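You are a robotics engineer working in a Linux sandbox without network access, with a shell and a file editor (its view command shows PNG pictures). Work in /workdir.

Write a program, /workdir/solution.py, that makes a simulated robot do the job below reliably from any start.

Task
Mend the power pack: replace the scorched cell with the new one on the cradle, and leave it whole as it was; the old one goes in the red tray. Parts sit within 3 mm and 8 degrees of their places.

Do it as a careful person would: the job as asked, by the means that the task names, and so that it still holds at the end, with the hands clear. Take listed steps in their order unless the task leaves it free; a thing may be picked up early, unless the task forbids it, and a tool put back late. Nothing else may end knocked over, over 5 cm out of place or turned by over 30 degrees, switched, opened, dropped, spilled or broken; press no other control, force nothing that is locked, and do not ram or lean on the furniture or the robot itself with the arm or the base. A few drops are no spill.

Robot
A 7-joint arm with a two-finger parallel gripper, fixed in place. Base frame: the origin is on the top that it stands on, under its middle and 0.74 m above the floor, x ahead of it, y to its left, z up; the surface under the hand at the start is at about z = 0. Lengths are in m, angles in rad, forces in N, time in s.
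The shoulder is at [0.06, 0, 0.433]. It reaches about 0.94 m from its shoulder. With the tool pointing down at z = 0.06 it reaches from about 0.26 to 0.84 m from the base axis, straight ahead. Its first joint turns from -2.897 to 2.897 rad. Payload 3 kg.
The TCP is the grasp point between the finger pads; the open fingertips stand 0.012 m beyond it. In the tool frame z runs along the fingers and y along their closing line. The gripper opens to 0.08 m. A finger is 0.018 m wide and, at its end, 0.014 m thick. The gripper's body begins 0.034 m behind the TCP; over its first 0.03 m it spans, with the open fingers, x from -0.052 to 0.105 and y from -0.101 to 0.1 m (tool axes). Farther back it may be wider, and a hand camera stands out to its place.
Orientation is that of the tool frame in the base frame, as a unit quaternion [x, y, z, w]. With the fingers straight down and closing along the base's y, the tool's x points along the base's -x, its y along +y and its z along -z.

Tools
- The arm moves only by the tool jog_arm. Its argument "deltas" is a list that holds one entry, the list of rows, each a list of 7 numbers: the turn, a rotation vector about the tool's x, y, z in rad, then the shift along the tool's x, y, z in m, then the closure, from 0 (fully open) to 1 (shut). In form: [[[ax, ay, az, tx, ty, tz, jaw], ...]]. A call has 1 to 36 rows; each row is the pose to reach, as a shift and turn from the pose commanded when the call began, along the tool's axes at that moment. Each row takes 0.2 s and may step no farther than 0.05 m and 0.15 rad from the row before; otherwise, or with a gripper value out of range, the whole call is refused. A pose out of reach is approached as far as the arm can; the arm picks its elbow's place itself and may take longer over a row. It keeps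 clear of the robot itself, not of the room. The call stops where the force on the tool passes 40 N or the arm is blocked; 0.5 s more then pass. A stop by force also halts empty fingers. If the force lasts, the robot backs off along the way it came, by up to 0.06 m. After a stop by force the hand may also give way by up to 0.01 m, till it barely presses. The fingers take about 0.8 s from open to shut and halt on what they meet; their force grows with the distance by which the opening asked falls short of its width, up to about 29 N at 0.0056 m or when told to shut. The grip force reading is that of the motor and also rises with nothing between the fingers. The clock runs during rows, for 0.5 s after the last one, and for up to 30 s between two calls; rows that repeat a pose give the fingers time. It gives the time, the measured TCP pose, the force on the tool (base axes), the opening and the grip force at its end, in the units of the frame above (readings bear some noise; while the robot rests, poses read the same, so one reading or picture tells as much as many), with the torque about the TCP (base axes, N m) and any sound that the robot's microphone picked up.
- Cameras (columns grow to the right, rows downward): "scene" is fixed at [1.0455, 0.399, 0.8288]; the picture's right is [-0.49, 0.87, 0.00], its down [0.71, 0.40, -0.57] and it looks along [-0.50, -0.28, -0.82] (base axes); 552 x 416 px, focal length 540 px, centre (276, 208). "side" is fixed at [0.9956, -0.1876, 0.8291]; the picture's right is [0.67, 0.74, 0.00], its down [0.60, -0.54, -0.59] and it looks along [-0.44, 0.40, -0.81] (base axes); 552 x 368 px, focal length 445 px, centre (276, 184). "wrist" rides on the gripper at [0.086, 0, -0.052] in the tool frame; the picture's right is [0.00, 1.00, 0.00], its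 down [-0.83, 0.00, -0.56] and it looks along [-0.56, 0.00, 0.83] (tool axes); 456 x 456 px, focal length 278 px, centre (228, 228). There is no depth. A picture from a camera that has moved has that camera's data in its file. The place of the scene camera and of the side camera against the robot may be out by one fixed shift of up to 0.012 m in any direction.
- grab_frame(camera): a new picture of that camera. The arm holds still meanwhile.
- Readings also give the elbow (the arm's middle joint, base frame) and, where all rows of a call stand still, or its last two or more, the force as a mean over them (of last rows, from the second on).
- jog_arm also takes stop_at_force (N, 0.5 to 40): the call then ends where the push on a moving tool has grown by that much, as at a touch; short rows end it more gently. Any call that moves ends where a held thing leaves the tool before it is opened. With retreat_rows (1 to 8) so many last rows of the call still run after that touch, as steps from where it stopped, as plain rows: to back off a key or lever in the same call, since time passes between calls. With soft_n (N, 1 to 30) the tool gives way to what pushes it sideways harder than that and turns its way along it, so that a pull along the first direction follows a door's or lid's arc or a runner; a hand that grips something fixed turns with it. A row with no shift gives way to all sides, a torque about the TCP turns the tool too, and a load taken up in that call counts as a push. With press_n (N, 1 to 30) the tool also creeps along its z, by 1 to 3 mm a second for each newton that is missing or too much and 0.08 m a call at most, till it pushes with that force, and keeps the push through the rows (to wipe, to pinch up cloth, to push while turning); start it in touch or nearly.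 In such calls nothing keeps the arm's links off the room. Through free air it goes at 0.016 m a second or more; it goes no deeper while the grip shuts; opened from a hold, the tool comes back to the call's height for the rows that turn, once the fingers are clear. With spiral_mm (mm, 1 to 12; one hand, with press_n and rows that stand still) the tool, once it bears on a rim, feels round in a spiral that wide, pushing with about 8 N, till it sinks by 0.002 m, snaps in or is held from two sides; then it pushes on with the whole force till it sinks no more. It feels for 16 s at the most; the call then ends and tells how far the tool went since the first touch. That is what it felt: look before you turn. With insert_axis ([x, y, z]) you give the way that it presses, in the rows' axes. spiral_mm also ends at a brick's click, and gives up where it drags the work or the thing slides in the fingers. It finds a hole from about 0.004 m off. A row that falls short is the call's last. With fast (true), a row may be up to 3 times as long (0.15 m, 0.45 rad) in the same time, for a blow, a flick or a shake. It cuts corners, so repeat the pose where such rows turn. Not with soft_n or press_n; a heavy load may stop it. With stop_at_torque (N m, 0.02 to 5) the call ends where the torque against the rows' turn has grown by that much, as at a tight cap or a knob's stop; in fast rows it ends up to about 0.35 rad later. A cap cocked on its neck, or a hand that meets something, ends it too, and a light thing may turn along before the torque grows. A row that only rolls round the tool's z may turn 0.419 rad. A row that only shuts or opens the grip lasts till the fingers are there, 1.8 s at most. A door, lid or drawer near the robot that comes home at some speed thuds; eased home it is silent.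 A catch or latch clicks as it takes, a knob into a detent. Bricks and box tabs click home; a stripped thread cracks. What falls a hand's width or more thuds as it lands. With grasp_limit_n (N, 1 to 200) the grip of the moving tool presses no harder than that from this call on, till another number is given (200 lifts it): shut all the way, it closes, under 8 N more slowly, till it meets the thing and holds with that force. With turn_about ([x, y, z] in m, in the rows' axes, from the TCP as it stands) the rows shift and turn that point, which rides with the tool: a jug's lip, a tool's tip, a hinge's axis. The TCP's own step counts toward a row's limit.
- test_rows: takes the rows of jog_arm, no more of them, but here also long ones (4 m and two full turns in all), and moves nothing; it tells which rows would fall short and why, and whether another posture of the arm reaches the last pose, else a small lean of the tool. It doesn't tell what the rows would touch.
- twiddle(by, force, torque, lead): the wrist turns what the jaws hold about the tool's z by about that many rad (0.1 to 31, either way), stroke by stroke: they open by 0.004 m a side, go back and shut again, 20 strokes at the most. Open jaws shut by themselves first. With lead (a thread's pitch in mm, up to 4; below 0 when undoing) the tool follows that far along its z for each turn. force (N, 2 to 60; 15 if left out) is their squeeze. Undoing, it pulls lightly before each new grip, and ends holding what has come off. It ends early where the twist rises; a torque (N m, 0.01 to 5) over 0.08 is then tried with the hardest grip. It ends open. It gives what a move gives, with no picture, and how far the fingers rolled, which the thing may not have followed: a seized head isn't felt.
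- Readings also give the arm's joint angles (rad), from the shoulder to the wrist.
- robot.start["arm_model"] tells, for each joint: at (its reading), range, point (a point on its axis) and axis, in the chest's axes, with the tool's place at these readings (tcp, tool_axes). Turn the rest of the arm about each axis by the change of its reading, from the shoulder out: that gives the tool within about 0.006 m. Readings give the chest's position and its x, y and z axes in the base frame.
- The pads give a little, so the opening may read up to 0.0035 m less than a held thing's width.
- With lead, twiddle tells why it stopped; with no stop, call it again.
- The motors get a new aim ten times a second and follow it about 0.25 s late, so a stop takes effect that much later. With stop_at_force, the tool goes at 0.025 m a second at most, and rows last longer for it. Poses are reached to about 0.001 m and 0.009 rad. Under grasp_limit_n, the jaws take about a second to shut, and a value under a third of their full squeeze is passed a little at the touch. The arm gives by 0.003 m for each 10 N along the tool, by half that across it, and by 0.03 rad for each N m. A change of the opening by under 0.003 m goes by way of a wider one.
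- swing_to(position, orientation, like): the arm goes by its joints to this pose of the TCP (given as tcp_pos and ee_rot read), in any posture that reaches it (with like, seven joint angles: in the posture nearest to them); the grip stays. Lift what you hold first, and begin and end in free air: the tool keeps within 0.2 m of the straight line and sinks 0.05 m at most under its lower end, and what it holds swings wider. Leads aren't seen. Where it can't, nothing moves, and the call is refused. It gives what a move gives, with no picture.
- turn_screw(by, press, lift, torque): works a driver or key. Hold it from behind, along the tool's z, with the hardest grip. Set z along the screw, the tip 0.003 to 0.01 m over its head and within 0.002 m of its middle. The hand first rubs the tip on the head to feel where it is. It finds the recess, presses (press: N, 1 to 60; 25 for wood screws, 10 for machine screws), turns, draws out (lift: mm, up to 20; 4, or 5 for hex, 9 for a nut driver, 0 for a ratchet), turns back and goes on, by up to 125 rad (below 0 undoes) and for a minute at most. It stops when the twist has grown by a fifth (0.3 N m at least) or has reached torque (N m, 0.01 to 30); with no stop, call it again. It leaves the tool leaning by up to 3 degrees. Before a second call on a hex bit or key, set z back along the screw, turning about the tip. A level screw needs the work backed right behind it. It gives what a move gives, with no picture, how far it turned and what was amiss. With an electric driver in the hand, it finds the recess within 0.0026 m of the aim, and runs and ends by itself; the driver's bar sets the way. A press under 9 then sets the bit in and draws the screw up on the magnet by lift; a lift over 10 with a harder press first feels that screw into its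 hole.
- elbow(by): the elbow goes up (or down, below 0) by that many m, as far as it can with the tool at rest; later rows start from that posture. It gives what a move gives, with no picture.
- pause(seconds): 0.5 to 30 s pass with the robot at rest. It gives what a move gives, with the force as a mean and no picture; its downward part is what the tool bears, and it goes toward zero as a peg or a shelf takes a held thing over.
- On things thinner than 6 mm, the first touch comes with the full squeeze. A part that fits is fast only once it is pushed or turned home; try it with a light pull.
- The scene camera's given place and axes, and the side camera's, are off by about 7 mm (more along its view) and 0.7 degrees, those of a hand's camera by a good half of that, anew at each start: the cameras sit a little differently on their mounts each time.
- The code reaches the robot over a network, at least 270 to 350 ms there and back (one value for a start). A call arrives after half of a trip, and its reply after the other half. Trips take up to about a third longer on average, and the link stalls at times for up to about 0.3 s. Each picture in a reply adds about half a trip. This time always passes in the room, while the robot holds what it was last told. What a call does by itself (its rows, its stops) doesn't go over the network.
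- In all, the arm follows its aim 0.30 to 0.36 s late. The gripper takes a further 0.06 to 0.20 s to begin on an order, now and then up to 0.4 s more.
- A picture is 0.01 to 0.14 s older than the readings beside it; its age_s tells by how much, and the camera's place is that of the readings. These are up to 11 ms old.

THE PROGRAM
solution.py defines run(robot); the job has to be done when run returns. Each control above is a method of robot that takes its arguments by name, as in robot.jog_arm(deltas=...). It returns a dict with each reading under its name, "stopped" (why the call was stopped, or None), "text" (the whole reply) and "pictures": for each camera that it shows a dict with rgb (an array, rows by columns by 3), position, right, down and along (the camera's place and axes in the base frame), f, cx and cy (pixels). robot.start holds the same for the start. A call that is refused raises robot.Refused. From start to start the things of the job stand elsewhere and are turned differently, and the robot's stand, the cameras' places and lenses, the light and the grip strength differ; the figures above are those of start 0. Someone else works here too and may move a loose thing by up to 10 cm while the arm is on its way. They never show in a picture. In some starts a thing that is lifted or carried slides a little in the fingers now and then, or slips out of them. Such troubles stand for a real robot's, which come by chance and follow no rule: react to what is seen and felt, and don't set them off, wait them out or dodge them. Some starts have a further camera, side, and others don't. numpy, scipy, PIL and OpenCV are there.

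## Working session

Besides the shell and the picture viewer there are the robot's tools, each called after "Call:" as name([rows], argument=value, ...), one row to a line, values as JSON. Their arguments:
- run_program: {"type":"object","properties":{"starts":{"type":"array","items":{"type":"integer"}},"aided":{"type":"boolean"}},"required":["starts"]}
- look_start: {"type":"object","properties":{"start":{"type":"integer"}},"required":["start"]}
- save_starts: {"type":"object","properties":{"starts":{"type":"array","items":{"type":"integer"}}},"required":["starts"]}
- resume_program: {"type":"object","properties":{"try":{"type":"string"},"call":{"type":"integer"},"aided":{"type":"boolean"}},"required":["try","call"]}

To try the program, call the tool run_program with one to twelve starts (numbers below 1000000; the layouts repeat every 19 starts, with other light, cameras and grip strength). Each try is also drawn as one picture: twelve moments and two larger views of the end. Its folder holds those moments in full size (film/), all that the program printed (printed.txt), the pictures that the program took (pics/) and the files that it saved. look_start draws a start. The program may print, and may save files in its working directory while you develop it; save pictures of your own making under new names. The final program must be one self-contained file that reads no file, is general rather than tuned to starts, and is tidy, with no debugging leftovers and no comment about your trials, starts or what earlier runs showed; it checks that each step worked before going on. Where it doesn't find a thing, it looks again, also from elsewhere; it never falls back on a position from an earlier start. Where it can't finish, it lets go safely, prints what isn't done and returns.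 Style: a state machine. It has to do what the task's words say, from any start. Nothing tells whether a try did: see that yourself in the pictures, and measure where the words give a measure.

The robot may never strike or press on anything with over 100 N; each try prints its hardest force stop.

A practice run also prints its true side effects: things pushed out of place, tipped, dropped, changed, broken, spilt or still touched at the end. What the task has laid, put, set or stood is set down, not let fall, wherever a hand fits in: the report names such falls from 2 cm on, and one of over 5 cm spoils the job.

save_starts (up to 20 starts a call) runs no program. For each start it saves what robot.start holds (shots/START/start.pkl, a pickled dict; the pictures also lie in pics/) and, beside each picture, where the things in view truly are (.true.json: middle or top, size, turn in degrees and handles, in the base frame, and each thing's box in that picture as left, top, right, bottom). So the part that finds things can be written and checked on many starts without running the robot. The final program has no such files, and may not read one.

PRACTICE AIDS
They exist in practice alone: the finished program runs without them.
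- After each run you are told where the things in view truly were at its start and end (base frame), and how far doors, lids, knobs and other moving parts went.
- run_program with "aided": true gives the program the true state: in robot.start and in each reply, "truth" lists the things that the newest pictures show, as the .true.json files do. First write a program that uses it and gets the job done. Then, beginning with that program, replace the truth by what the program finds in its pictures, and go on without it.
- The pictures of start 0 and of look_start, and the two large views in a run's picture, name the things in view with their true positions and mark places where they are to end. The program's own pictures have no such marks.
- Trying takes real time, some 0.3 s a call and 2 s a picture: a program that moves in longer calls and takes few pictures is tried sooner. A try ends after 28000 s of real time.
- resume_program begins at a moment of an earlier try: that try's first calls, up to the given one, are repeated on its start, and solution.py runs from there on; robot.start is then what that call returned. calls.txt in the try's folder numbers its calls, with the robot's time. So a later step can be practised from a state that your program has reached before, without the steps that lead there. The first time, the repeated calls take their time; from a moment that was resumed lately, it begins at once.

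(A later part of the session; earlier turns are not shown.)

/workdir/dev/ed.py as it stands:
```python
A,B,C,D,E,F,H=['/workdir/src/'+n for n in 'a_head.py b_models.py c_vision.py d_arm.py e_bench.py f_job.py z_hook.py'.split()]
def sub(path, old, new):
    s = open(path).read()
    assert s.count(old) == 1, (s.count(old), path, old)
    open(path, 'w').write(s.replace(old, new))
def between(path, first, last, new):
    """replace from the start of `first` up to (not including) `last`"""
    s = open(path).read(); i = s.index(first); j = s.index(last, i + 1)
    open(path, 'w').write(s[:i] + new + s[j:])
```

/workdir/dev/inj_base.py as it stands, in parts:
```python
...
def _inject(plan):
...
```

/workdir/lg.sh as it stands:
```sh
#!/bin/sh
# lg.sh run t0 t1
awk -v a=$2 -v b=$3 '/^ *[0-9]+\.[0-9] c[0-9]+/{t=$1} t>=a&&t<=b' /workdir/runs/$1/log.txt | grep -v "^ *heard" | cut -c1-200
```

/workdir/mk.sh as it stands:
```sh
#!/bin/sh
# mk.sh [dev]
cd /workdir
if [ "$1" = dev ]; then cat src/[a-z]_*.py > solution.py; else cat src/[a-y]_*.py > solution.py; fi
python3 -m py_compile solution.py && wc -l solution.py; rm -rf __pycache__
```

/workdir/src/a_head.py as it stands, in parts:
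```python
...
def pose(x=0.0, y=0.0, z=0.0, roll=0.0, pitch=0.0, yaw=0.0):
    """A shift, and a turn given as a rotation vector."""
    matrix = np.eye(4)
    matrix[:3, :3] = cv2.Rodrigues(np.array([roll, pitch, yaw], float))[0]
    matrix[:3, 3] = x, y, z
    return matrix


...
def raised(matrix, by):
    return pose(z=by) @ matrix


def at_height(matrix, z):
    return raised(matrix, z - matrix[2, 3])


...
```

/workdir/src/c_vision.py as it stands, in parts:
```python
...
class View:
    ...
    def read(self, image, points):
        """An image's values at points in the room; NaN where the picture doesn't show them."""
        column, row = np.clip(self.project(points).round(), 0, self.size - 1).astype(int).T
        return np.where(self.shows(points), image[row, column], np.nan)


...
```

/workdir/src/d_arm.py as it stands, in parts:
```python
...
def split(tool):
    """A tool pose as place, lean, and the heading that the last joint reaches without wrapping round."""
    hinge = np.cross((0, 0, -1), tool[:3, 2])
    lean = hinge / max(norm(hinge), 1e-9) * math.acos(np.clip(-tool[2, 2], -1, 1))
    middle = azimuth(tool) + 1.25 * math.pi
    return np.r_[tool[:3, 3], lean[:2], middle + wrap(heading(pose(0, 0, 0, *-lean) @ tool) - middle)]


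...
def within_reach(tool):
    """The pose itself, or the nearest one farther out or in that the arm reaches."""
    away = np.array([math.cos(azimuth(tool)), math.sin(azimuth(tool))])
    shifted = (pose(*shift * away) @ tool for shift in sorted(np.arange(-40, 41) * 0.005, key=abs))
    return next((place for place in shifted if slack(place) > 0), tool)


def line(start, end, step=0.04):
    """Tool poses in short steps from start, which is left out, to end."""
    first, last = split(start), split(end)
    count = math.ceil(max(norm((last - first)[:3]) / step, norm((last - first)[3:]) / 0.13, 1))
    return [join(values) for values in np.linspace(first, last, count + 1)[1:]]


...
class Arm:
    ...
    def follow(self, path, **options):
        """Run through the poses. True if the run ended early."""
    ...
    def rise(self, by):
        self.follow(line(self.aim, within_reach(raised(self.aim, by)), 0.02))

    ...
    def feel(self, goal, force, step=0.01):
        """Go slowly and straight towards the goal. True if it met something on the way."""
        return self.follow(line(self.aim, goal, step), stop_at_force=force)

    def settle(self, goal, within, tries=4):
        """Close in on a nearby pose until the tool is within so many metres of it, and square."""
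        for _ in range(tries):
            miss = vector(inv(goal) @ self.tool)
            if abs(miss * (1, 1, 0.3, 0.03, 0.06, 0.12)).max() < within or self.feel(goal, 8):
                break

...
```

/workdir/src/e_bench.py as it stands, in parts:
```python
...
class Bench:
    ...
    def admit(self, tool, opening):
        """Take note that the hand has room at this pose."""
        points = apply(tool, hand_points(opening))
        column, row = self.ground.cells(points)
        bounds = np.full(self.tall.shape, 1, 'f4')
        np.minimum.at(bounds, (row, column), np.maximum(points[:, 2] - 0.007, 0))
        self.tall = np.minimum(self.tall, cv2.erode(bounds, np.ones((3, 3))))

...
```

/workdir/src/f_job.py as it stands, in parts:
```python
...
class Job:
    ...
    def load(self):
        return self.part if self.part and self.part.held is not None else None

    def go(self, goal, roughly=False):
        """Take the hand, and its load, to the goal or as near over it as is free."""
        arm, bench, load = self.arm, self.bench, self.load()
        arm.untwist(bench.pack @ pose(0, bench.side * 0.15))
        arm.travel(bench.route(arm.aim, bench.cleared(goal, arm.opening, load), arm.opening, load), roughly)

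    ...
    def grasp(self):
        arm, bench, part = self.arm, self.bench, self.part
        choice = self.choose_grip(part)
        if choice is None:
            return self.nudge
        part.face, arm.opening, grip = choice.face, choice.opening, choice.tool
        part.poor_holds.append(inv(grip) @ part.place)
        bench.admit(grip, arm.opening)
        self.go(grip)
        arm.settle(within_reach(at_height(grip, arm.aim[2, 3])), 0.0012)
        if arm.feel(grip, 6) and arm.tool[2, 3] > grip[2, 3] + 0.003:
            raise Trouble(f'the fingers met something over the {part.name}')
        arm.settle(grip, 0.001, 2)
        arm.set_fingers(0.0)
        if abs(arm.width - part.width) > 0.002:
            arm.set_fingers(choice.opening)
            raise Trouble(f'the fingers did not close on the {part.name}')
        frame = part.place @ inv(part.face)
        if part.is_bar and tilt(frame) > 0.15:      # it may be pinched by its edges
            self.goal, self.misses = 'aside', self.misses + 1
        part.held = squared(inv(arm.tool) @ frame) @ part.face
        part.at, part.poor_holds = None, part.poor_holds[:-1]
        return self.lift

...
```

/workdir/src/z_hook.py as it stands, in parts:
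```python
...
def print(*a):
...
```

```bash
cd /workdir; ls runs/055_start132/pics runs/055_start132/film | head -80; sed -n 44,56p runs/055_start132/calls.txt | cut -c1-300; cat src/z_hook.py
```

```text
runs/055_start132/film:
00_0s.png
01_43s.png
02_65s.png
03_105s.png
04_155s.png
05_221s.png
06_280s.png
07_394s.png
08_547s.png
09_721s.png
10_800s.png
11_920s.png

runs/055_start132/pics:
000_scene.json
000_scene.png
000_side.json
000_side.png
000_wrist.json
000_wrist.png
002_wrist.json
002_wrist.png
005_wrist.json
005_wrist.png
007_wrist.json
007_wrist.png
010_wrist.json
010_wrist.png
012_wrist.json
012_wrist.png
015_wrist.json
015_wrist.png
018_wrist.json
018_wrist.png
020_wrist.json
020_wrist.png
023_wrist.json
023_wrist.png
026_wrist.json
026_wrist.png
034_wrist.json
034_wrist.png
045_wrist.json
045_wrist.png
048_wrist.json
048_wrist.png
051_wrist.json
051_wrist.png
055_wrist.json
055_wrist.png
058_wrist.json
058_wrist.png
060_wrist.json
060_wrist.png
064_wrist.json
064_wrist.png
074_wrist.json
074_wrist.png
076_wrist.json
076_wrist.png
079_wrist.json
079_wrist.png
083_wrist.json
083_wrist.png
091_wrist.json
091_wrist.png
094_wrist.json
094_wrist.png
096_wrist.json
096_wrist.png
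100_wrist.json
100_wrist.png
109_wrist.json
109_wrist.png
111_wrist.json
111_wrist.png
113_wrist.json
113_wrist.png
117_wrist.json
44 90.0 s grab_frame
45 93.9 s jog_arm
46 94.2 s grab_frame
47 99.7 s test_rows
48 104.7 s jog_arm
49 105.0 s grab_frame
50 106.2 s test_rows
51 108.9 s jog_arm
52 111.6 s jog_arm
53 113.4 s jog_arm
54 114.9 s jog_arm
55 118.5 s jog_arm
56 118.8 s grab_frame


# ---- DEV HOOK
import pickle as _pickle, time as _time, traceback as _tb
_L = dict(truth=[], t=0, n=0, calls=0, log=[], job=None, state='')
_T0 = _time.time()
_out = open('log.txt', 'w'); _print = print; _SB = {}
def print(*a):
    t = ' '.join(map(str, a)); _out.write(t + '\n'); _out.flush()
    if t.startswith('Setback'):
        _SB[t[9:-1]] = _SB.get(t[9:-1], 0) + 1
    elif t.startswith('END'): _print(t, '; '.join(f'{n}x {k}' for k, n in _SB.items()).replace('the ', ''))
    elif t.startswith('NOTE') and 'lies' in t: _print(f"{_L['t']:.0f} " + _re.sub(r' \[.*', '', t[5:]))
    elif t.startswith('Traceback'): _print(t[-350:])
    elif t.startswith(('Stopping', 'The pack', 'NOTE')): _print(f"{_L['t']:.0f} {t}"[:1500])
    elif t.startswith('Not done'): _print('Not done')
def _mm(v, n=1): return ' '.join(f'{x*1000:.{n}f}' for x in v)
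_NAMES = {'cover': 'battery cover', 'clip': 'steel clip', 'retainer': 'cell retainer', 'scorched cell': 'scorched cell', 'new cell': 'cell', 'board': 'circuit board'}
def _true(name, near):
    c = [t for t in _L['truth'] if 'centre' in t and (t['name'] == _NAMES.get(name, name) or name == 'board' and 'board' in t['name'] and 'clip' not in t['name'])]
    return min(c, key=lambda t: norm(np.array(t['centre']) - near[:3, 3])) if c else None
def _off():
    a = _L['job'].arm
    return np.mean(a.offsets, 0)
def _cmp(name, place):
    t = _true(name, place)
    if t is None: return ''
    T = pose(*np.array(t['centre']) + _off(), yaw=math.radians(t['yaw']))
    d = inv(level(place)) @ T
    return f"true-est[{_mm(d[:3,3])} yaw {math.degrees(wrap(heading(d))):.1f} tilt {t['tilt']}]"
def _pk(place):
    j = _L['job']
    if j.bench is None: return ''
    v = vector(inv(j.bench.pack) @ place)
    return f'({_mm(v[:3])} | {_mm(v[3:], 0)})'
class _Robot:
    def __init__(s, r): s.r = r; s.start = r.start; s.Refused = r.Refused
    def __getattr__(s, k):
        f = getattr(s.r, k)
        def call(**kw):
            if _time.time() - _T0 > 2200 or _L["calls"] > 800: raise RuntimeError('dev limit')
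            o = f(**kw); _L['calls'] += k != 'test_rows'
            if 'truth' in o: _L['truth'] = o['truth']
            _L['t'] = o.get('time', _L['t'])
            if k in ('jog_arm', 'swing_to') and (max(abs(o['joint angles'][2]), abs(o['joint angles'][4])) > 1.1 or k == 'swing_to'): print('      q', k, np.round(o['joint angles'], 2).tolist(), 'elbow', np.round(o['elbow'], 2).tolist())
            if k == 'test_rows': print('      test_rows short', o.get('would fall short'))
            if k == 'grab_frame':
                _L['n'] += 1
                j = _L['job']
                _L['log'].append(dict(n=_L['n'], call=_L['calls'], state=_L['state'], part=j.part and j.part.name, truth=o.get('truth'), width=j.arm.width, camera=kw['camera'], tcp=j.arm.reading))
            if o.get('stopped') and 'changed by as much' not in o['stopped']: print(f"      STOP call {_L['calls']} t {_L['t']}: {o['stopped'][:100]} w {o['width']}")
            if k == 'jog_arm' and 'short' in o['text']: print('      SHORT', _pk(_L['job'].arm.aim), o['tcp_pos'], np.round(o['joint angles'], 2).tolist(), o['text'][:250].replace('\n', ' '))
            if o.get('heard'): print('      heard', o['heard'])
            return o
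        return call
_align = align
def align(views, shape, guess, spread, blockers=(), axes=None):
    t0 = _time.process_time(); f = _align(views, shape, guess, spread, blockers, axes); j = _L['job']
    name = 'retainer' if shape in (RETAINER, BARE_RETAINER) else j.part.name if j.part else 'cover'
    if _L['state'] != 'identify' or f.support > 0.6:
        print(f"      fit#{_L['n']} {f.support:.2f} moved[{_mm(vector(inv(guess) @ f.pose))}] {_pk(f.pose)} {_cmp(name, f.pose)}" + (f' mount {_mm(vector(j.arm.camera.mount @ f.mount))}' if len(spread) > 6 else ''))
    return f
def _wrap_state(name):
    f = getattr(Job, name)
    def g(self):
        _L['state'] = name
        if name not in ('next_step',): print(f"{_L['t']:6.1f} c{_L['calls']} {name} {self.part.name if self.part else ''} {self.goal or ''}")
        if name == 'search': print('      last', _pk(self.part.place))
        sr = self.searches; r = f(self)
        if name == 'search': print('      leads', *map(_pk, self.part.leads))
        if name == 'identify' and sr and r.__name__ == 'next_step':
            t = _true(self.part.name, self.part.place)
            if t: print('NOTE', self.part.name, 'lies', _pk(pose(*t['centre'], yaw=math.radians(t['yaw']))), 'tilt', t['tilt'], t['foot_top_z'], '->', r.__name__, _cmp(self.part.name, self.part.place))
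        if name == 'take_stock':
            print('      side', self.bench.side, 'cell', _pk(self.new.place), _cmp('new cell', self.new.place), 'tray', _pk(self.tray.place))
        if name == 'grasp' and self.part.held is not None: print('      held', _mm(vector(DOWN @ self.part.held)), 'w', self.arm.width)
        return r
    g.__name__ = name
    setattr(Job, name, g)
_src = [n for n in vars(Job) if callable(getattr(Job, n))]
for _n in _src[_src.index('survey'):]:
    if getattr(Job, _n).__code__.co_argcount == 1 : _wrap_state(_n)
_feel = Arm.feel
def _feel2(self, goal, force, *a):
    r = _feel(self, goal, force, *a)
    if r: print(f"      touch {force} at {_mm((inv(level(goal)) @ self.tool)[:3, 3])} from goal")
    return r
Arm.feel = _feel2
import os as _os, re as _re
_START = int(_re.search(r'start(\d+)', _os.getcwd()).group(1))
class _P(_pickle.Pickler):
    def persistent_id(self, o): return _CONST.get(id(o))
class _U(_pickle.Unpickler):
    def persistent_load(self, k): return _BYNAME[k]
def _consts():
    d = {k: v for k, v in globals().items() if k.isupper() and isinstance(v, (Shape, np.ndarray))}
    d.update({'K' + k: v for k, v in KINDS.items()}); return d
_BYNAME = _consts(); _CONST = {id(v): k for k, v in _BYNAME.items()}
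def _flat(o, seen):
    if id(o) in _CONST: return ('C', _CONST[id(o)])
    if isinstance(o, (Job, Arm, Bench, Thing, Camera, Ground)):
        if id(o) not in seen:
            seen[id(o)] = None
            seen[id(o)] = (type(o).__name__, {k: _flat(v, seen) for k, v in vars(o).items() if k not in ('robot', 'first_view', 'overview')})
        return ('O', id(o))
    if isinstance(o, (list, tuple)): return ('L' if isinstance(o, list) else 'T', [_flat(v, seen) for v in o])
    return ('V', o)
def _save(j, name):
    seen = {}; top = _flat(j, seen); _pickle.dump((top, seen), open(name, 'wb'))
def _load(name, r):
    top, seen = _pickle.load(open(name, 'rb')); objs = {k: object.__new__(globals()[v[0]]) for k, v in seen.items()}
    def un(t):
        k, v = t
        return _BYNAME[v] if k == 'C' else objs[v] if k == 'O' else v if k == 'V' else [un(x) for x in v] if k == 'L' else tuple(un(x) for x in v)
    for k, (_, d) in seen.items(): vars(objs[k]).update({a: un(b) for a, b in d.items()})
    j = un(top); j.robot = j.arm.robot = r; return j
def run(robot):
    r = _Robot(robot); _L['truth'] = robot.start.get('truth', [])
    if 'arm_model' not in r.start: r.start['arm_model'] = _pickle.load(open('/workdir/shots/0/start.pkl', 'rb'))['arm_model']
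    if 'pictures' not in r.start or 'wrist' not in r.start['pictures']: r.start['pictures'] = robot.grab_frame(camera='wrist')['pictures']
    j = Job.__new__(Job); _L['job'] = j; j.__init__(r)
    try:
        exec(open('/workdir/dev/inject.py').read(), globals())
        _main(j, r)
    except Exception: print(_tb.format_exc())
    print('END t', _L['t'], 'calls', _L['calls'], 'pics', _L['n'], 'setbacks', j.setbacks)
    _pickle.dump(dict(log=_L['log'], pack=j.bench and j.bench.pack, mount=j.arm.camera.mount, offset=_off(), tall=j.bench and j.bench.tall, bare=j.bench and j.bench.bare, frame=j.bench and j.bench.ground.frame), open('log.pkl', 'wb'))
```

```bash
cd /workdir; python3 - <<'E'
from PIL import Image
import glob
r='runs/055_start132/'
a=Image.open(r+'film/03_105s.png'); print(a.size)
ims=[a]+[Image.open(r+'pics/%s_wrist.png'%n) for n in ('058','060','064')]
W=sum(i.width for i in ims[1:]); 
s=Image.new('RGB',(max(W,a.width),a.height+456))
s.paste(a,(0,0)); x=0
for i in ims[1:]: s.paste(i.point(lambda v:int(255*(v/255)**0.7)),(x,a.height)); x+=i.width
s.save('pics/a.png')
E
```

```text
(640, 400)
```

View /workdir/pics/a.png

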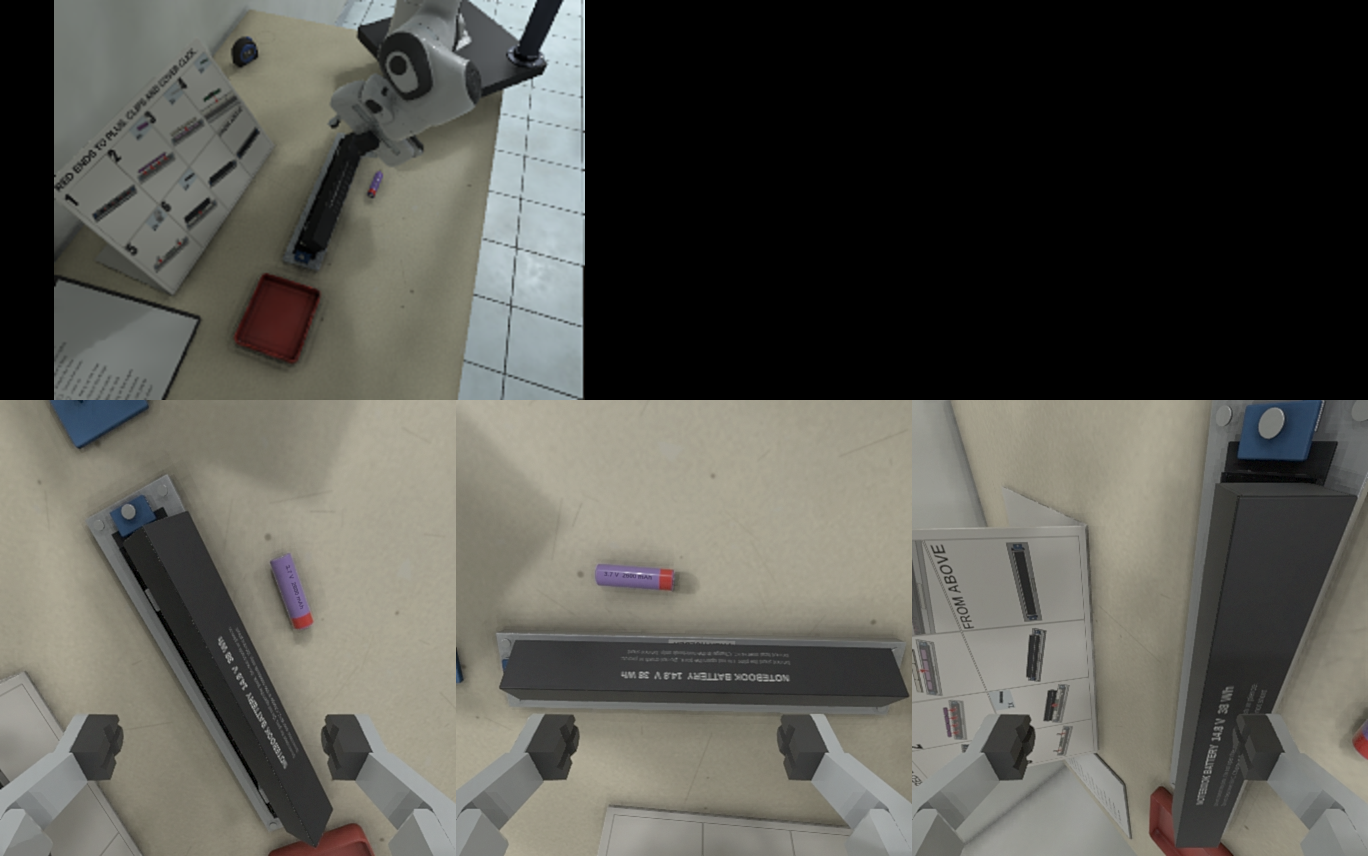

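```bash
cd /workdir; rm -rf dev/src_v7; cp -r src dev/src_v7; cd dev; python3 - <<'E'
from ed import *
sub(F, """        bench.admit(grip, arm.opening)
        self.go(grip)
        arm.settle(within_reach(at_height(grip, arm.aim[2, 3])), 0.0012)
        if arm.feel(grip, 6) and arm.tool[2, 3] > grip[2, 3] + 0.003:
""", """        bench.admit(grip, arm.opening)
        gate = drawn_back(grip, 0.024)
        self.go(gate)
        arm.settle(within_reach(at_height(gate, arm.aim[2, 3])), 0.0012)
        way = line(arm.aim, gate, 0.01) + line(gate, grip, 0.01)
        if arm.follow(way, stop_at_force=6) and arm.tool[2, 3] > grip[2, 3] + 0.003:
""")
sub(D, '''def line(start, end, step=0.04):''', '''def drawn_back(tool, by):
    """The tool moved up by so much, as steeply as it can go along its pads."""
    upward = (0, 0, 1) - tool[:3, 1] * tool[2, 1]
    return pose(*by * upward / norm(upward)) @ tool


def line(start, end, step=0.04):''')
sub(D, "within_reach(raised(self.aim, by)), 0.02))", "within_reach(drawn_back(self.aim, by)), 0.02))")
E
cd ..; grep -n "rise(" src/*.py; cat > dev/inject.py <<'E'
exec(open('/workdir/dev/inj_base.py').read(), globals())
_k = _START % 6
_inject([('cover', 'aside', (0.0, 0.005, -0.005, 0.0, 0.0, 0.0)[_k], (0.012, 0.013, -0.012, 0.011, 0.015, -0.014)[_k], 0.075, 0, 0, (0.0, 0.0, 0.0, 0.01, 0.0, 0.0)[_k])])
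E
./mk.sh dev
```

```text
src/d_arm.py:149:    def rise(self, by):
src/d_arm.py:174:            self.rise(0.12 - self.aim[2, 3])
src/f_job.py:311:        arm.rise(0.04)
src/f_job.py:521:            arm.rise(0.02)
src/f_job.py:611:        arm.rise(0.04)
src/f_job.py:676:        self.arm.rise(0.06)
src/f_job.py:690:            arm.rise(0.08)
1777 solution.py
```

Call:
run_program(starts=[132,139,140,141,142,143], aided=true)

```text
start 132: the program ran to its end; ended at 908 s after 421 calls; force stops 0; side effects: bp cell on the floor; picture: runs/056_start132/film.png
truly, at the start (base frame, m): cell middle [0.331, 0.295, 0.009], turned 42.0 degrees; battery cover middle [0.435, 0.272, 0.032], turned -135.0 degrees; scrap top [0.644, 0.481, 0.004], turned -135.0 degrees; leaflet middle [0.709, 0.143, 0.133], turned -140.0 degrees; cradle middle [0.226, 0.085, 0.008], turned -135.0 degrees
truly, at the end (base frame, m): cell middle [0.51, 0.347, 0.024], turned -135.0 degrees; cell middle [-0.002, 0.197, -0.731], turned -4.0 degrees; cell middle [0.41, 0.247, 0.024], turned -135.0 degrees; cell middle [0.36, 0.197, 0.024], turned -135.0 degrees; cell retainer middle [0.478, 0.442, 0.006], turned -135.0 degrees; protection board middle [0.477, 0.443, 0.014], turned -135.0 degrees; steel clip middle [0.371, 0.407, 0.011], turned -135.0 degrees; steel clip middle [0.35, 0.385, 0.011], turned -135.0 degrees; battery cover middle [0.294, 0.442, 0.02], turned -135.0 degrees; scorched cell middle [0.65, 0.487, 0.013], turned -141.0 degrees; scrap top [0.644, 0.481, 0.004], turned -135.0 degrees; red tray middle [0.644, 0.481, 0.011], turned -135.0 degrees; leaflet middle [0.709, 0.143, 0.133], turned -140.0 degrees
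54 NOTE inject ('cover', 'aside', 0.0, 0.012, 0.075, 0, 0, 0.0)
94 cover lies (-5.2 -57.2 20.0 | 0 0 -1) tilt 90
903 Stopping: the new cell is nowhere to be seen.
Not done
END t 907.6 calls 420 pics 164 setbacks 1 1x part left fingers

start 139: the program ran to its end; ended at 505 s after 274 calls; force stops 0; side effects: none; picture: runs/056_start139/film.png
truly, at the start (base frame, m): cell middle [0.256, 0.27, 0.009], turned -60.0 degrees; battery cover middle [0.506, 0.201, 0.032], turned -135.0 degrees; scrap top [0.714, 0.41, 0.004], turned -135.0 degrees
truly, at the end (base frame, m): cell middle [0.53, 0.227, 0.024], turned -135.0 degrees; battery cover middle [0.506, 0.201, 0.032], turned -135.0 degrees; scorched cell middle [0.711, 0.402, 0.013], turned -148.0 degrees; scrap top [0.714, 0.41, 0.004], turned -135.0 degrees; cradle middle [0.297, 0.014, 0.008], turned -135.0 degrees; leaflet middle [0.683, -0.006, 0.133], turned -115.0 degrees; red tray middle [0.714, 0.41, 0.011], turned -135.0 degrees
53 NOTE inject ('cover', 'aside', 0.005, 0.013, 0.075, 0, 0, 0.0)
92 cover lies (2.9 -84.4 17.0 | 0 0 -69) tilt 180
505 The pack is mended.
END t 504.6 calls 273 pics 69 setbacks 3 1x part left fingers; 2x cover had fallen over

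start 140: the program ran to its end; ended at 631 s after 314 calls; force stops 1, the hardest at 40 N; side effects: none; picture: runs/056_start140/film.png
truly, at the start (base frame, m): cell middle [-0.042, 0.377, 0.009], turned -32.0 degrees; battery cover middle [0.115, 0.45, 0.032], turned -90.0 degrees; scrap top [0.115, 0.745, 0.004], turned -90.0 degrees; leaflet middle [0.353, 0.408, 0.133], turned -80.0 degrees; tape measure middle [0.49, 0.07, 0.033], turned -115.0 degrees; cradle middle [0.1, 0.17, 0.008], turned -90.0 degrees
truly, at the end (base frame, m): cell middle [0.115, 0.485, 0.024], turned -90.0 degrees; battery cover middle [0.115, 0.45, 0.032], turned -90.0 degrees; scorched cell middle [0.113, 0.751, 0.013], turned -95.0 degrees; scrap top [0.115, 0.745, 0.004], turned -90.0 degrees; cradle middle [0.1, 0.17, 0.008], turned -90.0 degrees; leaflet middle [0.354, 0.408, 0.133], turned -80.0 degrees; red tray middle [0.115, 0.745, 0.011], turned -90.0 degrees
57 NOTE inject ('cover', 'aside', -0.005, -0.012, 0.075, 0, 0, 0.0)
98 cover lies (-6.2 73.3 17.0 | 0 0 -35) tilt 180
631 The pack is mended.
END t 631.0 calls 314 pics 80 setbacks 5 1x part left fingers; 1x fingers met something over cover; 1x fingers did not close on retainer; 2x cover had fallen over

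start 141: the program ran to its end; ended at 538 s after 284 calls; force stops 0; side effects: none; picture: runs/056_start141/film.png
truly, at the start (base frame, m): cell middle [0.123, 0.344, 0.009], turned -39.0 degrees; battery cover middle [0.329, 0.378, 0.032], turned -135.0 degrees; scrap top [0.538, 0.587, 0.004], turned -135.0 degrees; cradle middle [0.12, 0.191, 0.008], turned -135.0 degrees
truly, at the end (base frame, m): cell middle [0.353, 0.404, 0.024], turned -135.0 degrees; battery cover middle [0.329, 0.378, 0.032], turned -135.0 degrees; scorched cell middle [0.539, 0.591, 0.013], turned -129.0 degrees; scrap top [0.538, 0.587, 0.004], turned -135.0 degrees; cradle middle [0.12, 0.191, 0.008], turned -135.0 degrees; leaflet middle [0.568, 0.164, 0.133], turned -124.0 degrees; red tray middle [0.538, 0.587, 0.011], turned -135.0 degrees
57 NOTE inject ('cover', 'aside', 0.0, 0.011, 0.075, 0, 0, 0.01)
99 cover lies (-12.8 -99.5 17.0 | 0 0 -87) tilt 180
538 The pack is mended.
END t 537.5 calls 283 pics 69 setbacks 3 1x part left fingers; 2x cover had fallen over

start 142: the program ran to its end; ended at 634 s after 321 calls; force stops 0; side effects: none; picture: runs/056_start142/film.png
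truly, at the start (base frame, m): cell middle [0.293, 0.204, 0.009], turned 127.0 degrees; battery cover middle [0.47, 0.166, 0.032], turned -135.0 degrees; scrap top [0.679, 0.375, 0.004], turned -135.0 degrees
truly, at the end (base frame, m): cell middle [0.495, 0.192, 0.024], turned -135.0 degrees; battery cover middle [0.47, 0.166, 0.032], turned -135.0 degrees; scorched cell middle [0.684, 0.377, 0.013], turned -149.0 degrees; scrap top [0.679, 0.375, 0.004], turned -135.0 degrees; leaflet middle [0.633, 0.026, 0.133], turned -145.0 degrees; cradle middle [0.262, -0.021, 0.008], turned -135.0 degrees; red tray middle [0.679, 0.375, 0.011], turned -135.0 degrees
53 NOTE inject ('cover', 'aside', 0.0, 0.015, 0.075, 0, 0, 0.0)
93 cover lies (-1.7 -81.9 17.0 | 0 0 -86) tilt 180
634 The pack is mended.
END t 633.7 calls 319 pics 92 setbacks 3 1x part left fingers; 2x cover had fallen over

start 143: the program ran to its end; ended at 545 s after 265 calls; force stops 0; side effects: none; picture: runs/056_start143/film.png
truly, at the start (base frame, m): cell middle [0.488, 0.064, 0.009], turned -130.0 degrees; battery cover middle [0.5, 0.135, 0.032], turned 180.0 degrees; scrap top [0.795, 0.135, 0.004], turned 180.0 degrees; cradle middle [0.22, 0.15, 0.008], turned 180.0 degrees; leaflet middle [0.528, -0.182, 0.133], turned 178.0 degrees
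truly, at the end (base frame, m): cell middle [0.535, 0.136, 0.024], turned 180.0 degrees; battery cover middle [0.5, 0.135, 0.032], turned -180.0 degrees; scorched cell middle [0.8, 0.133, 0.013], turned -170.0 degrees; scrap top [0.795, 0.135, 0.004], turned 180.0 degrees; cradle middle [0.22, 0.15, 0.008], turned 180.0 degrees; leaflet middle [0.528, -0.182, 0.133], turned 178.0 degrees; red tray middle [0.795, 0.135, 0.011], turned 180.0 degrees
58 NOTE inject ('cover', 'aside', 0.0, -0.014, 0.075, 0, 0, 0.0)
120 cover lies (-0.4 13.3 41.0 | 0 0 2) tilt 44
545 The pack is mended.
END t 544.9 calls 263 pics 76 setbacks 1 1x part left fingers
```

View /workdir/runs/056_start132/film.png

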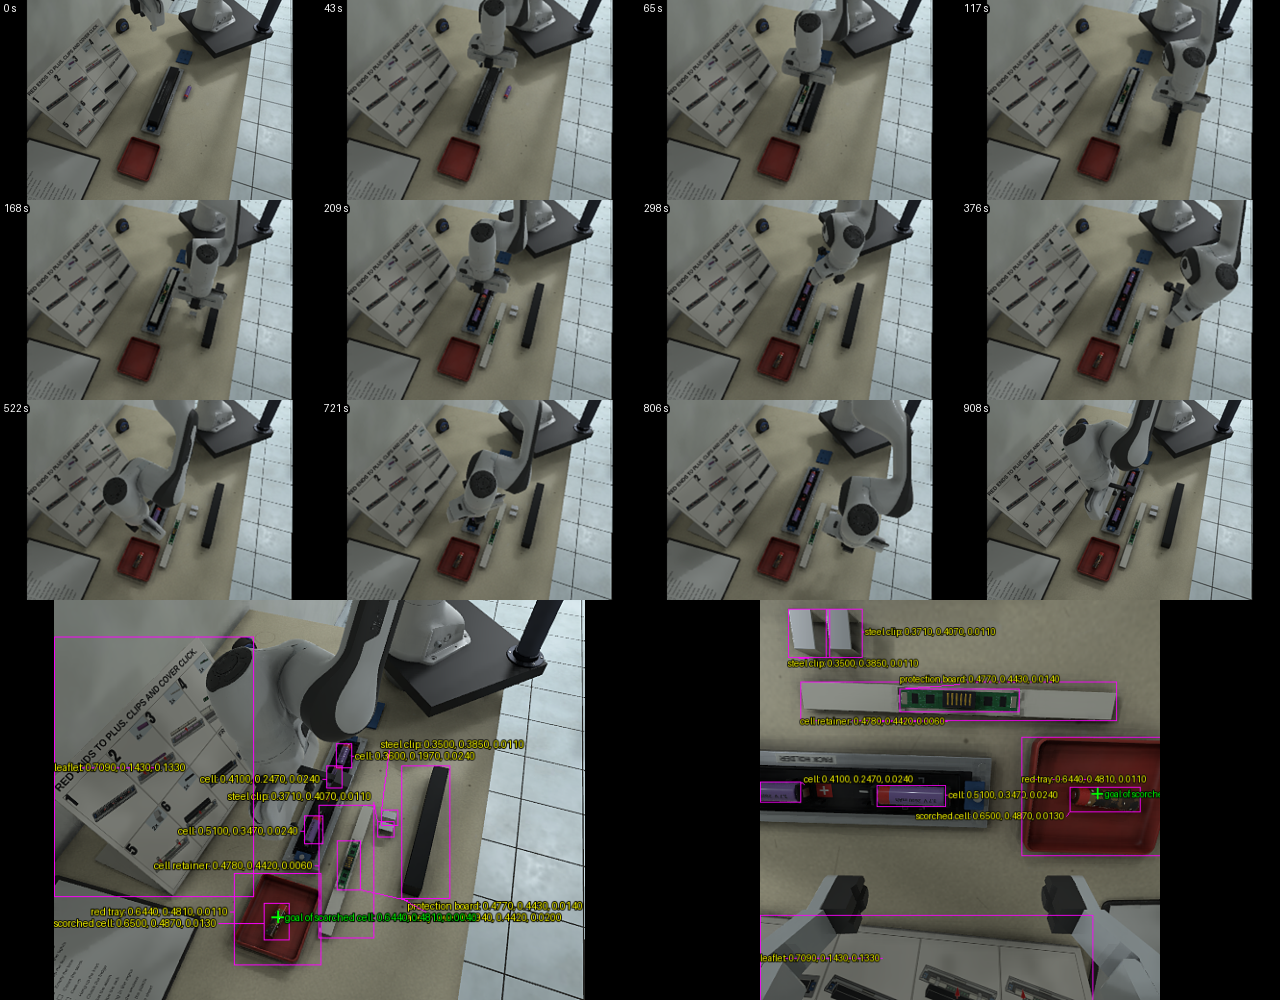

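View /workdir/start0/pics/000_scene.png

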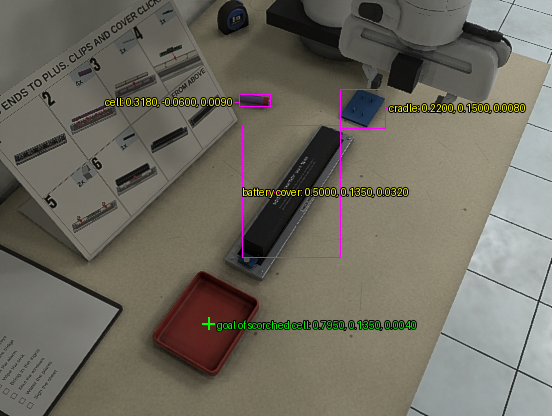

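```bash
cd /workdir; grep -vE "fit#|heard| q |test_rows" runs/056_start140/log.txt | cut -c1-170 | sed -n 8,75p
```

```text
  53.7 c23 lift cover aside
NOTE inject ('cover', 'aside', -0.005, -0.012, 0.075, 0, 0, 0.0)
Setback: the part left the fingers.
  67.6 c32 recover cover aside
  69.0 c33 search cover aside
      last (-5.0 12.0 75.0 | 0 -0 0)
      leads (19.0 72.0 0.0 | 0 0 -0) (-86.0 72.0 0.0 | 0 0 -0) (121.0 69.0 0.0 | 0 0 3121) (-11.0 69.0 0.0 | 0 0 -0) (-5.0 12.0 17.0 | 0 0 -0) (91.0 66.0 0.0 | 0 0 -0) (-
  80.9 c39 identify cover aside
NOTE cover lies (-6.2 73.3 17.0 | 0 0 -35) tilt 180 [0.0, 0.034] -> next_step true-est[-0.1 -0.5 0.0 yaw 0.0 tilt 180]
  98.3 c46 locate cover aside
 109.5 c49 grasp cover aside
Setback: the fingers met something over the cover.
 117.6 c52 recover cover aside
 120.7 c54 identify cover aside
 132.9 c60 locate cover aside
 143.7 c63 grasp cover aside
      held 2.3 -0.0 -12.1 3133.2 0.0 228.9 w 0.0394
 155.2 c68 lift cover aside
 157.9 c71 carry cover aside
 164.9 c73 set_down cover aside
      touch 3 at 1.4 -0.4 14.1 from goal
 171.9 c78 locate clip aside
 175.6 c80 grasp clip aside
      held 0.3 -0.0 -8.3 0.0 -1.4 0.0 w 0.0283
 183.4 c83 lift clip aside
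 186.3 c86 carry clip aside
 190.6 c87 set_down clip aside
      touch 3 at -0.3 1.1 12.6 from goal
 197.6 c92 locate clip aside
 201.2 c94 grasp clip aside
      held -0.7 -0.0 -7.7 -0.0 -0.0 -0.0 w 0.0285
 210.1 c98 lift clip aside
 213.1 c101 carry clip aside
 217.7 c102 set_down clip aside
      touch 3 at 0.8 -0.1 12.6 from goal
 225.0 c107 locate retainer aside
 228.2 c109 grasp retainer aside
      held -0.4 -0.0 -8.0 -0.0 -5.7 0.0 w 0.0233
 236.1 c112 lift retainer aside
 237.5 c114 carry retainer aside
 241.1 c115 set_down retainer aside
      touch 3 at -1.0 0.4 11.8 from goal
 248.5 c120 inspect_cells scorched cell tray
 254.6 c124 locate scorched cell tray
 258.4 c126 grasp scorched cell tray
      held 0.3 -0.0 -7.4 0.0 0.0 -0.0 w 0.0171
 271.0 c133 lift scorched cell tray
 272.6 c135 carry scorched cell tray
 278.0 c136 set_down scorched cell tray
      touch 3 at -1.0 0.5 12.9 from goal
 285.2 c141 identify scorched cell tray
 297.4 c147 read_polarity new cell seat
 302.5 c149 identify new cell seat
 315.6 c155 locate new cell seat
 323.3 c158 grasp new cell seat
      held 0.4 -0.0 -7.8 0.0 -0.3 -0.0 w 0.0171
 332.4 c162 lift new cell seat
 334.1 c164 carry new cell seat
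 338.6 c165 insert new cell seat
      touch 8 at -0.6 0.3 5.2 from goal
 349.3 c173 verify new cell seat
 351.5 c175 locate retainer seat
 355.1 c177 grasp retainer seat
      STOP call 180 t 362.5: stopped in row 1: the force on the tool passed its limit at 40 N (the readings are from after the st w 0.0308
Setback: the fingers did not close on the retainer.
 364.3 c181 recover retainer seat
 367.6 c183 identify retainer seat
 379.9 c189 locate retainer seat
```

```bash
cd /workdir; python3 - <<'E'
import json,glob,numpy as np,os
res=[]
for d in sorted(glob.glob('shots/*'),key=lambda s:int(s.split('/')[1])):
    things={}
    for f in glob.glob(d+'/**/*.true.json',recursive=True):
        t=json.load(open(f)); t=t if isinstance(t,list) else t.get('things',t)
        for e in t:
            if isinstance(e,dict) and 'centre' in e: things[e['name']]=e['centre']
    if 'cell' in things and 'cradle' in things:
        res.append((int(d.split('/')[1]),things['cell'][2],round(float(np.hypot(*(np.array(things['cell'])-things['cradle'])[:2])),3)))
print(len(res), sorted({r[1] for r in res}), min(r[2] for r in res), len(glob.glob('shots/*')))
E
./lg.sh 056_start140 236 249; ./lg.sh 056_start140 351 395 | grep -v "fit#.*0\.[6-8][0-9] moved"
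```

```text
40 [0.009, 0.013] 0.062 58
 236.1 c112 lift retainer aside
      fit#32 0.76 moved[-0.4 0.1 0.4 1.1 6.4 3.6] (-1.1 -0.7 43.6 | 2 7 -1) true-est[-0.1 -0.4 1.4 yaw 0.1 tilt 0]
 237.5 c114 carry retainer aside
 241.1 c115 set_down retainer aside
      fit#33 0.75 moved[0.1 -0.0 -1.2 0.9 -20.9 -0.3] (-9.1 -80.1 22.7 | -1 -24 4) true-est[-0.1 0.0 2.3 yaw -0.2 tilt 1]
      touch 3 at -1.0 0.4 11.8 from goal
 248.5 c120 inspect_cells scorched cell tray
 351.5 c175 locate retainer seat
 355.1 c177 grasp retainer seat
      STOP call 180 t 362.5: stopped in row 1: the force on the tool passed its limit at 40 N (the readings are from after the st w 0.0308
Setback: the fingers did not close on the retainer.
 364.3 c181 recover retainer seat
 367.6 c183 identify retainer seat
 379.9 c189 locate retainer seat
 389.3 c191 grasp retainer seat
      held 17.2 -0.0 -8.3 -0.0 -1.4 -0.0 w 0.0234
```

```bash
cd /workdir; ./lg.sh 056_start140 351 392 | grep -E "fit#(4[0-9]|5[0-9]) " | awk '{k=$1; if(c[k]++<2) print}' ; ./lg.sh 056_start140 379 381;  grep -l "did not close on the retainer" runs/0[45]*/log.txt; grep -c "passed its limit" runs/04[678]*/log.txt | grep -v ":0"; python3 - <<'E'
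import pickle,glob,json,numpy as np
L=pickle.load(open('/workdir/runs/056_start140/log.pkl','rb'))
for e in L['log']:
    if e['part']=='retainer' and e['call']>170:
        print(e['n'],e['call'],e['state'],[(t['name'],t['centre'],t['yaw'],t['tilt']) for t in e['truth'] if 'centre' in t and t['name'] in('cell retainer',)])
for d in sorted(glob.glob('/workdir/shots/*')):
    things={}
    for f in glob.glob(d+'/**/*.true.json',recursive=True):
        t=json.load(open(f)); t=t if isinstance(t,list) else t.get('things',t)
        for e in t:
            if isinstance(e,dict) and 'centre' in e: things[e['name']]=e['centre']
    if 'cell' in things and things['cell'][2]>0.01: print(d,things)
E
```

```text
      fit#50 0.84 moved[-1.2 -0.3 0.0 0.0 0.0 0.5] (-12.1 -79.8 4.5 | 0 0 -2) true-est[1.9 -0.2 1.5 yaw 0.1 tilt 0]
      fit#53 0.83 moved[0.2 -0.1 1.1 33.3 2.1 -6.2] (-11.9 -80.0 5.6 | 33 2 -8) true-est[-0.3 -0.1 0.4 yaw 0.5 tilt 0]
      fit#53 0.68 moved[-0.5 -0.4 -0.5 -146.7 1.7 -13.2] (-12.6 -79.9 9.4 | 377 5 -14) true-est[0.4 -0.1 -3.4 yaw 0.7 tilt 0]
      fit#54 0.83 moved[-0.6 -0.1 0.0 0.0 0.0 1.4] (-12.6 -80.2 4.5 | 0 0 -7) true-est[0.4 0.1 1.5 yaw 0.4 tilt 0]
 379.9 c189 locate retainer seat
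      fit#54 0.83 moved[-0.6 -0.1 0.0 0.0 0.0 1.4] (-12.6 -80.2 4.5 | 0 0 -7) true-est[0.4 0.1 1.5 yaw 0.4 tilt 0]
runs/046_start103/log.txt
runs/046_start115/log.txt
runs/056_start140/log.txt
runs/046_start100/log.txt:2
runs/046_start101/log.txt:1
runs/046_start104/log.txt:6
runs/047_start100/log.txt:1
runs/047_start101/log.txt:1
runs/047_start107/log.txt:1
50 177 locate [('cell retainer', [0.035, 0.46, 0.006], -90.0, 0)]
51 185 identify [('cell retainer', [0.035, 0.462, 0.006], -90.0, 0)]
52 187 identify [('cell retainer', [0.035, 0.462, 0.006], -90.0, 0)]
53 189 identify [('cell retainer', [0.035, 0.462, 0.006], -90.0, 0)]
54 191 locate [('cell retainer', [0.035, 0.462, 0.006], -90.0, 0)]
55 196 lift [('cell retainer', [0.035, 0.462, 0.027], -90.0, 0)]
56 198 insert [('cell retainer', [0.115, 0.45, 0.046], -90.0, 1)]
57 204 verify [('cell retainer', [0.114, 0.451, 0.033], -90.0, 0)]
/workdir/shots/24 {'cell': [0.273, -0.139, 0.013], 'battery cover': [0.435, 0.131, 0.032], 'leaflet': [0.678, -0.105, 0.133], 'cradle': [0.228, -0.096, 0.008]}
/workdir/shots/5 {'cell': [0.273, -0.139, 0.013], 'battery cover': [0.435, 0.131, 0.032], 'leaflet': [0.678, -0.105, 0.133], 'cradle': [0.228, -0.096, 0.008], 'red tray': [0.644, 0.339, 0.011]}
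/workdir/shots/62 {'cell': [0.273, -0.139, 0.013], 'battery cover': [0.435, 0.131, 0.032], 'red tray': [0.643, 0.339, 0.011]}
```

```bash
cd /workdir; echo "exec(open('/workdir/dev/inj_base.py').read(), globals())" > dev/inject.py; ./mk.sh dev; df -h . | tail -1
```

```text
1777 solution.py
/dev/vda        252G  2.7G   79G   4% /
```

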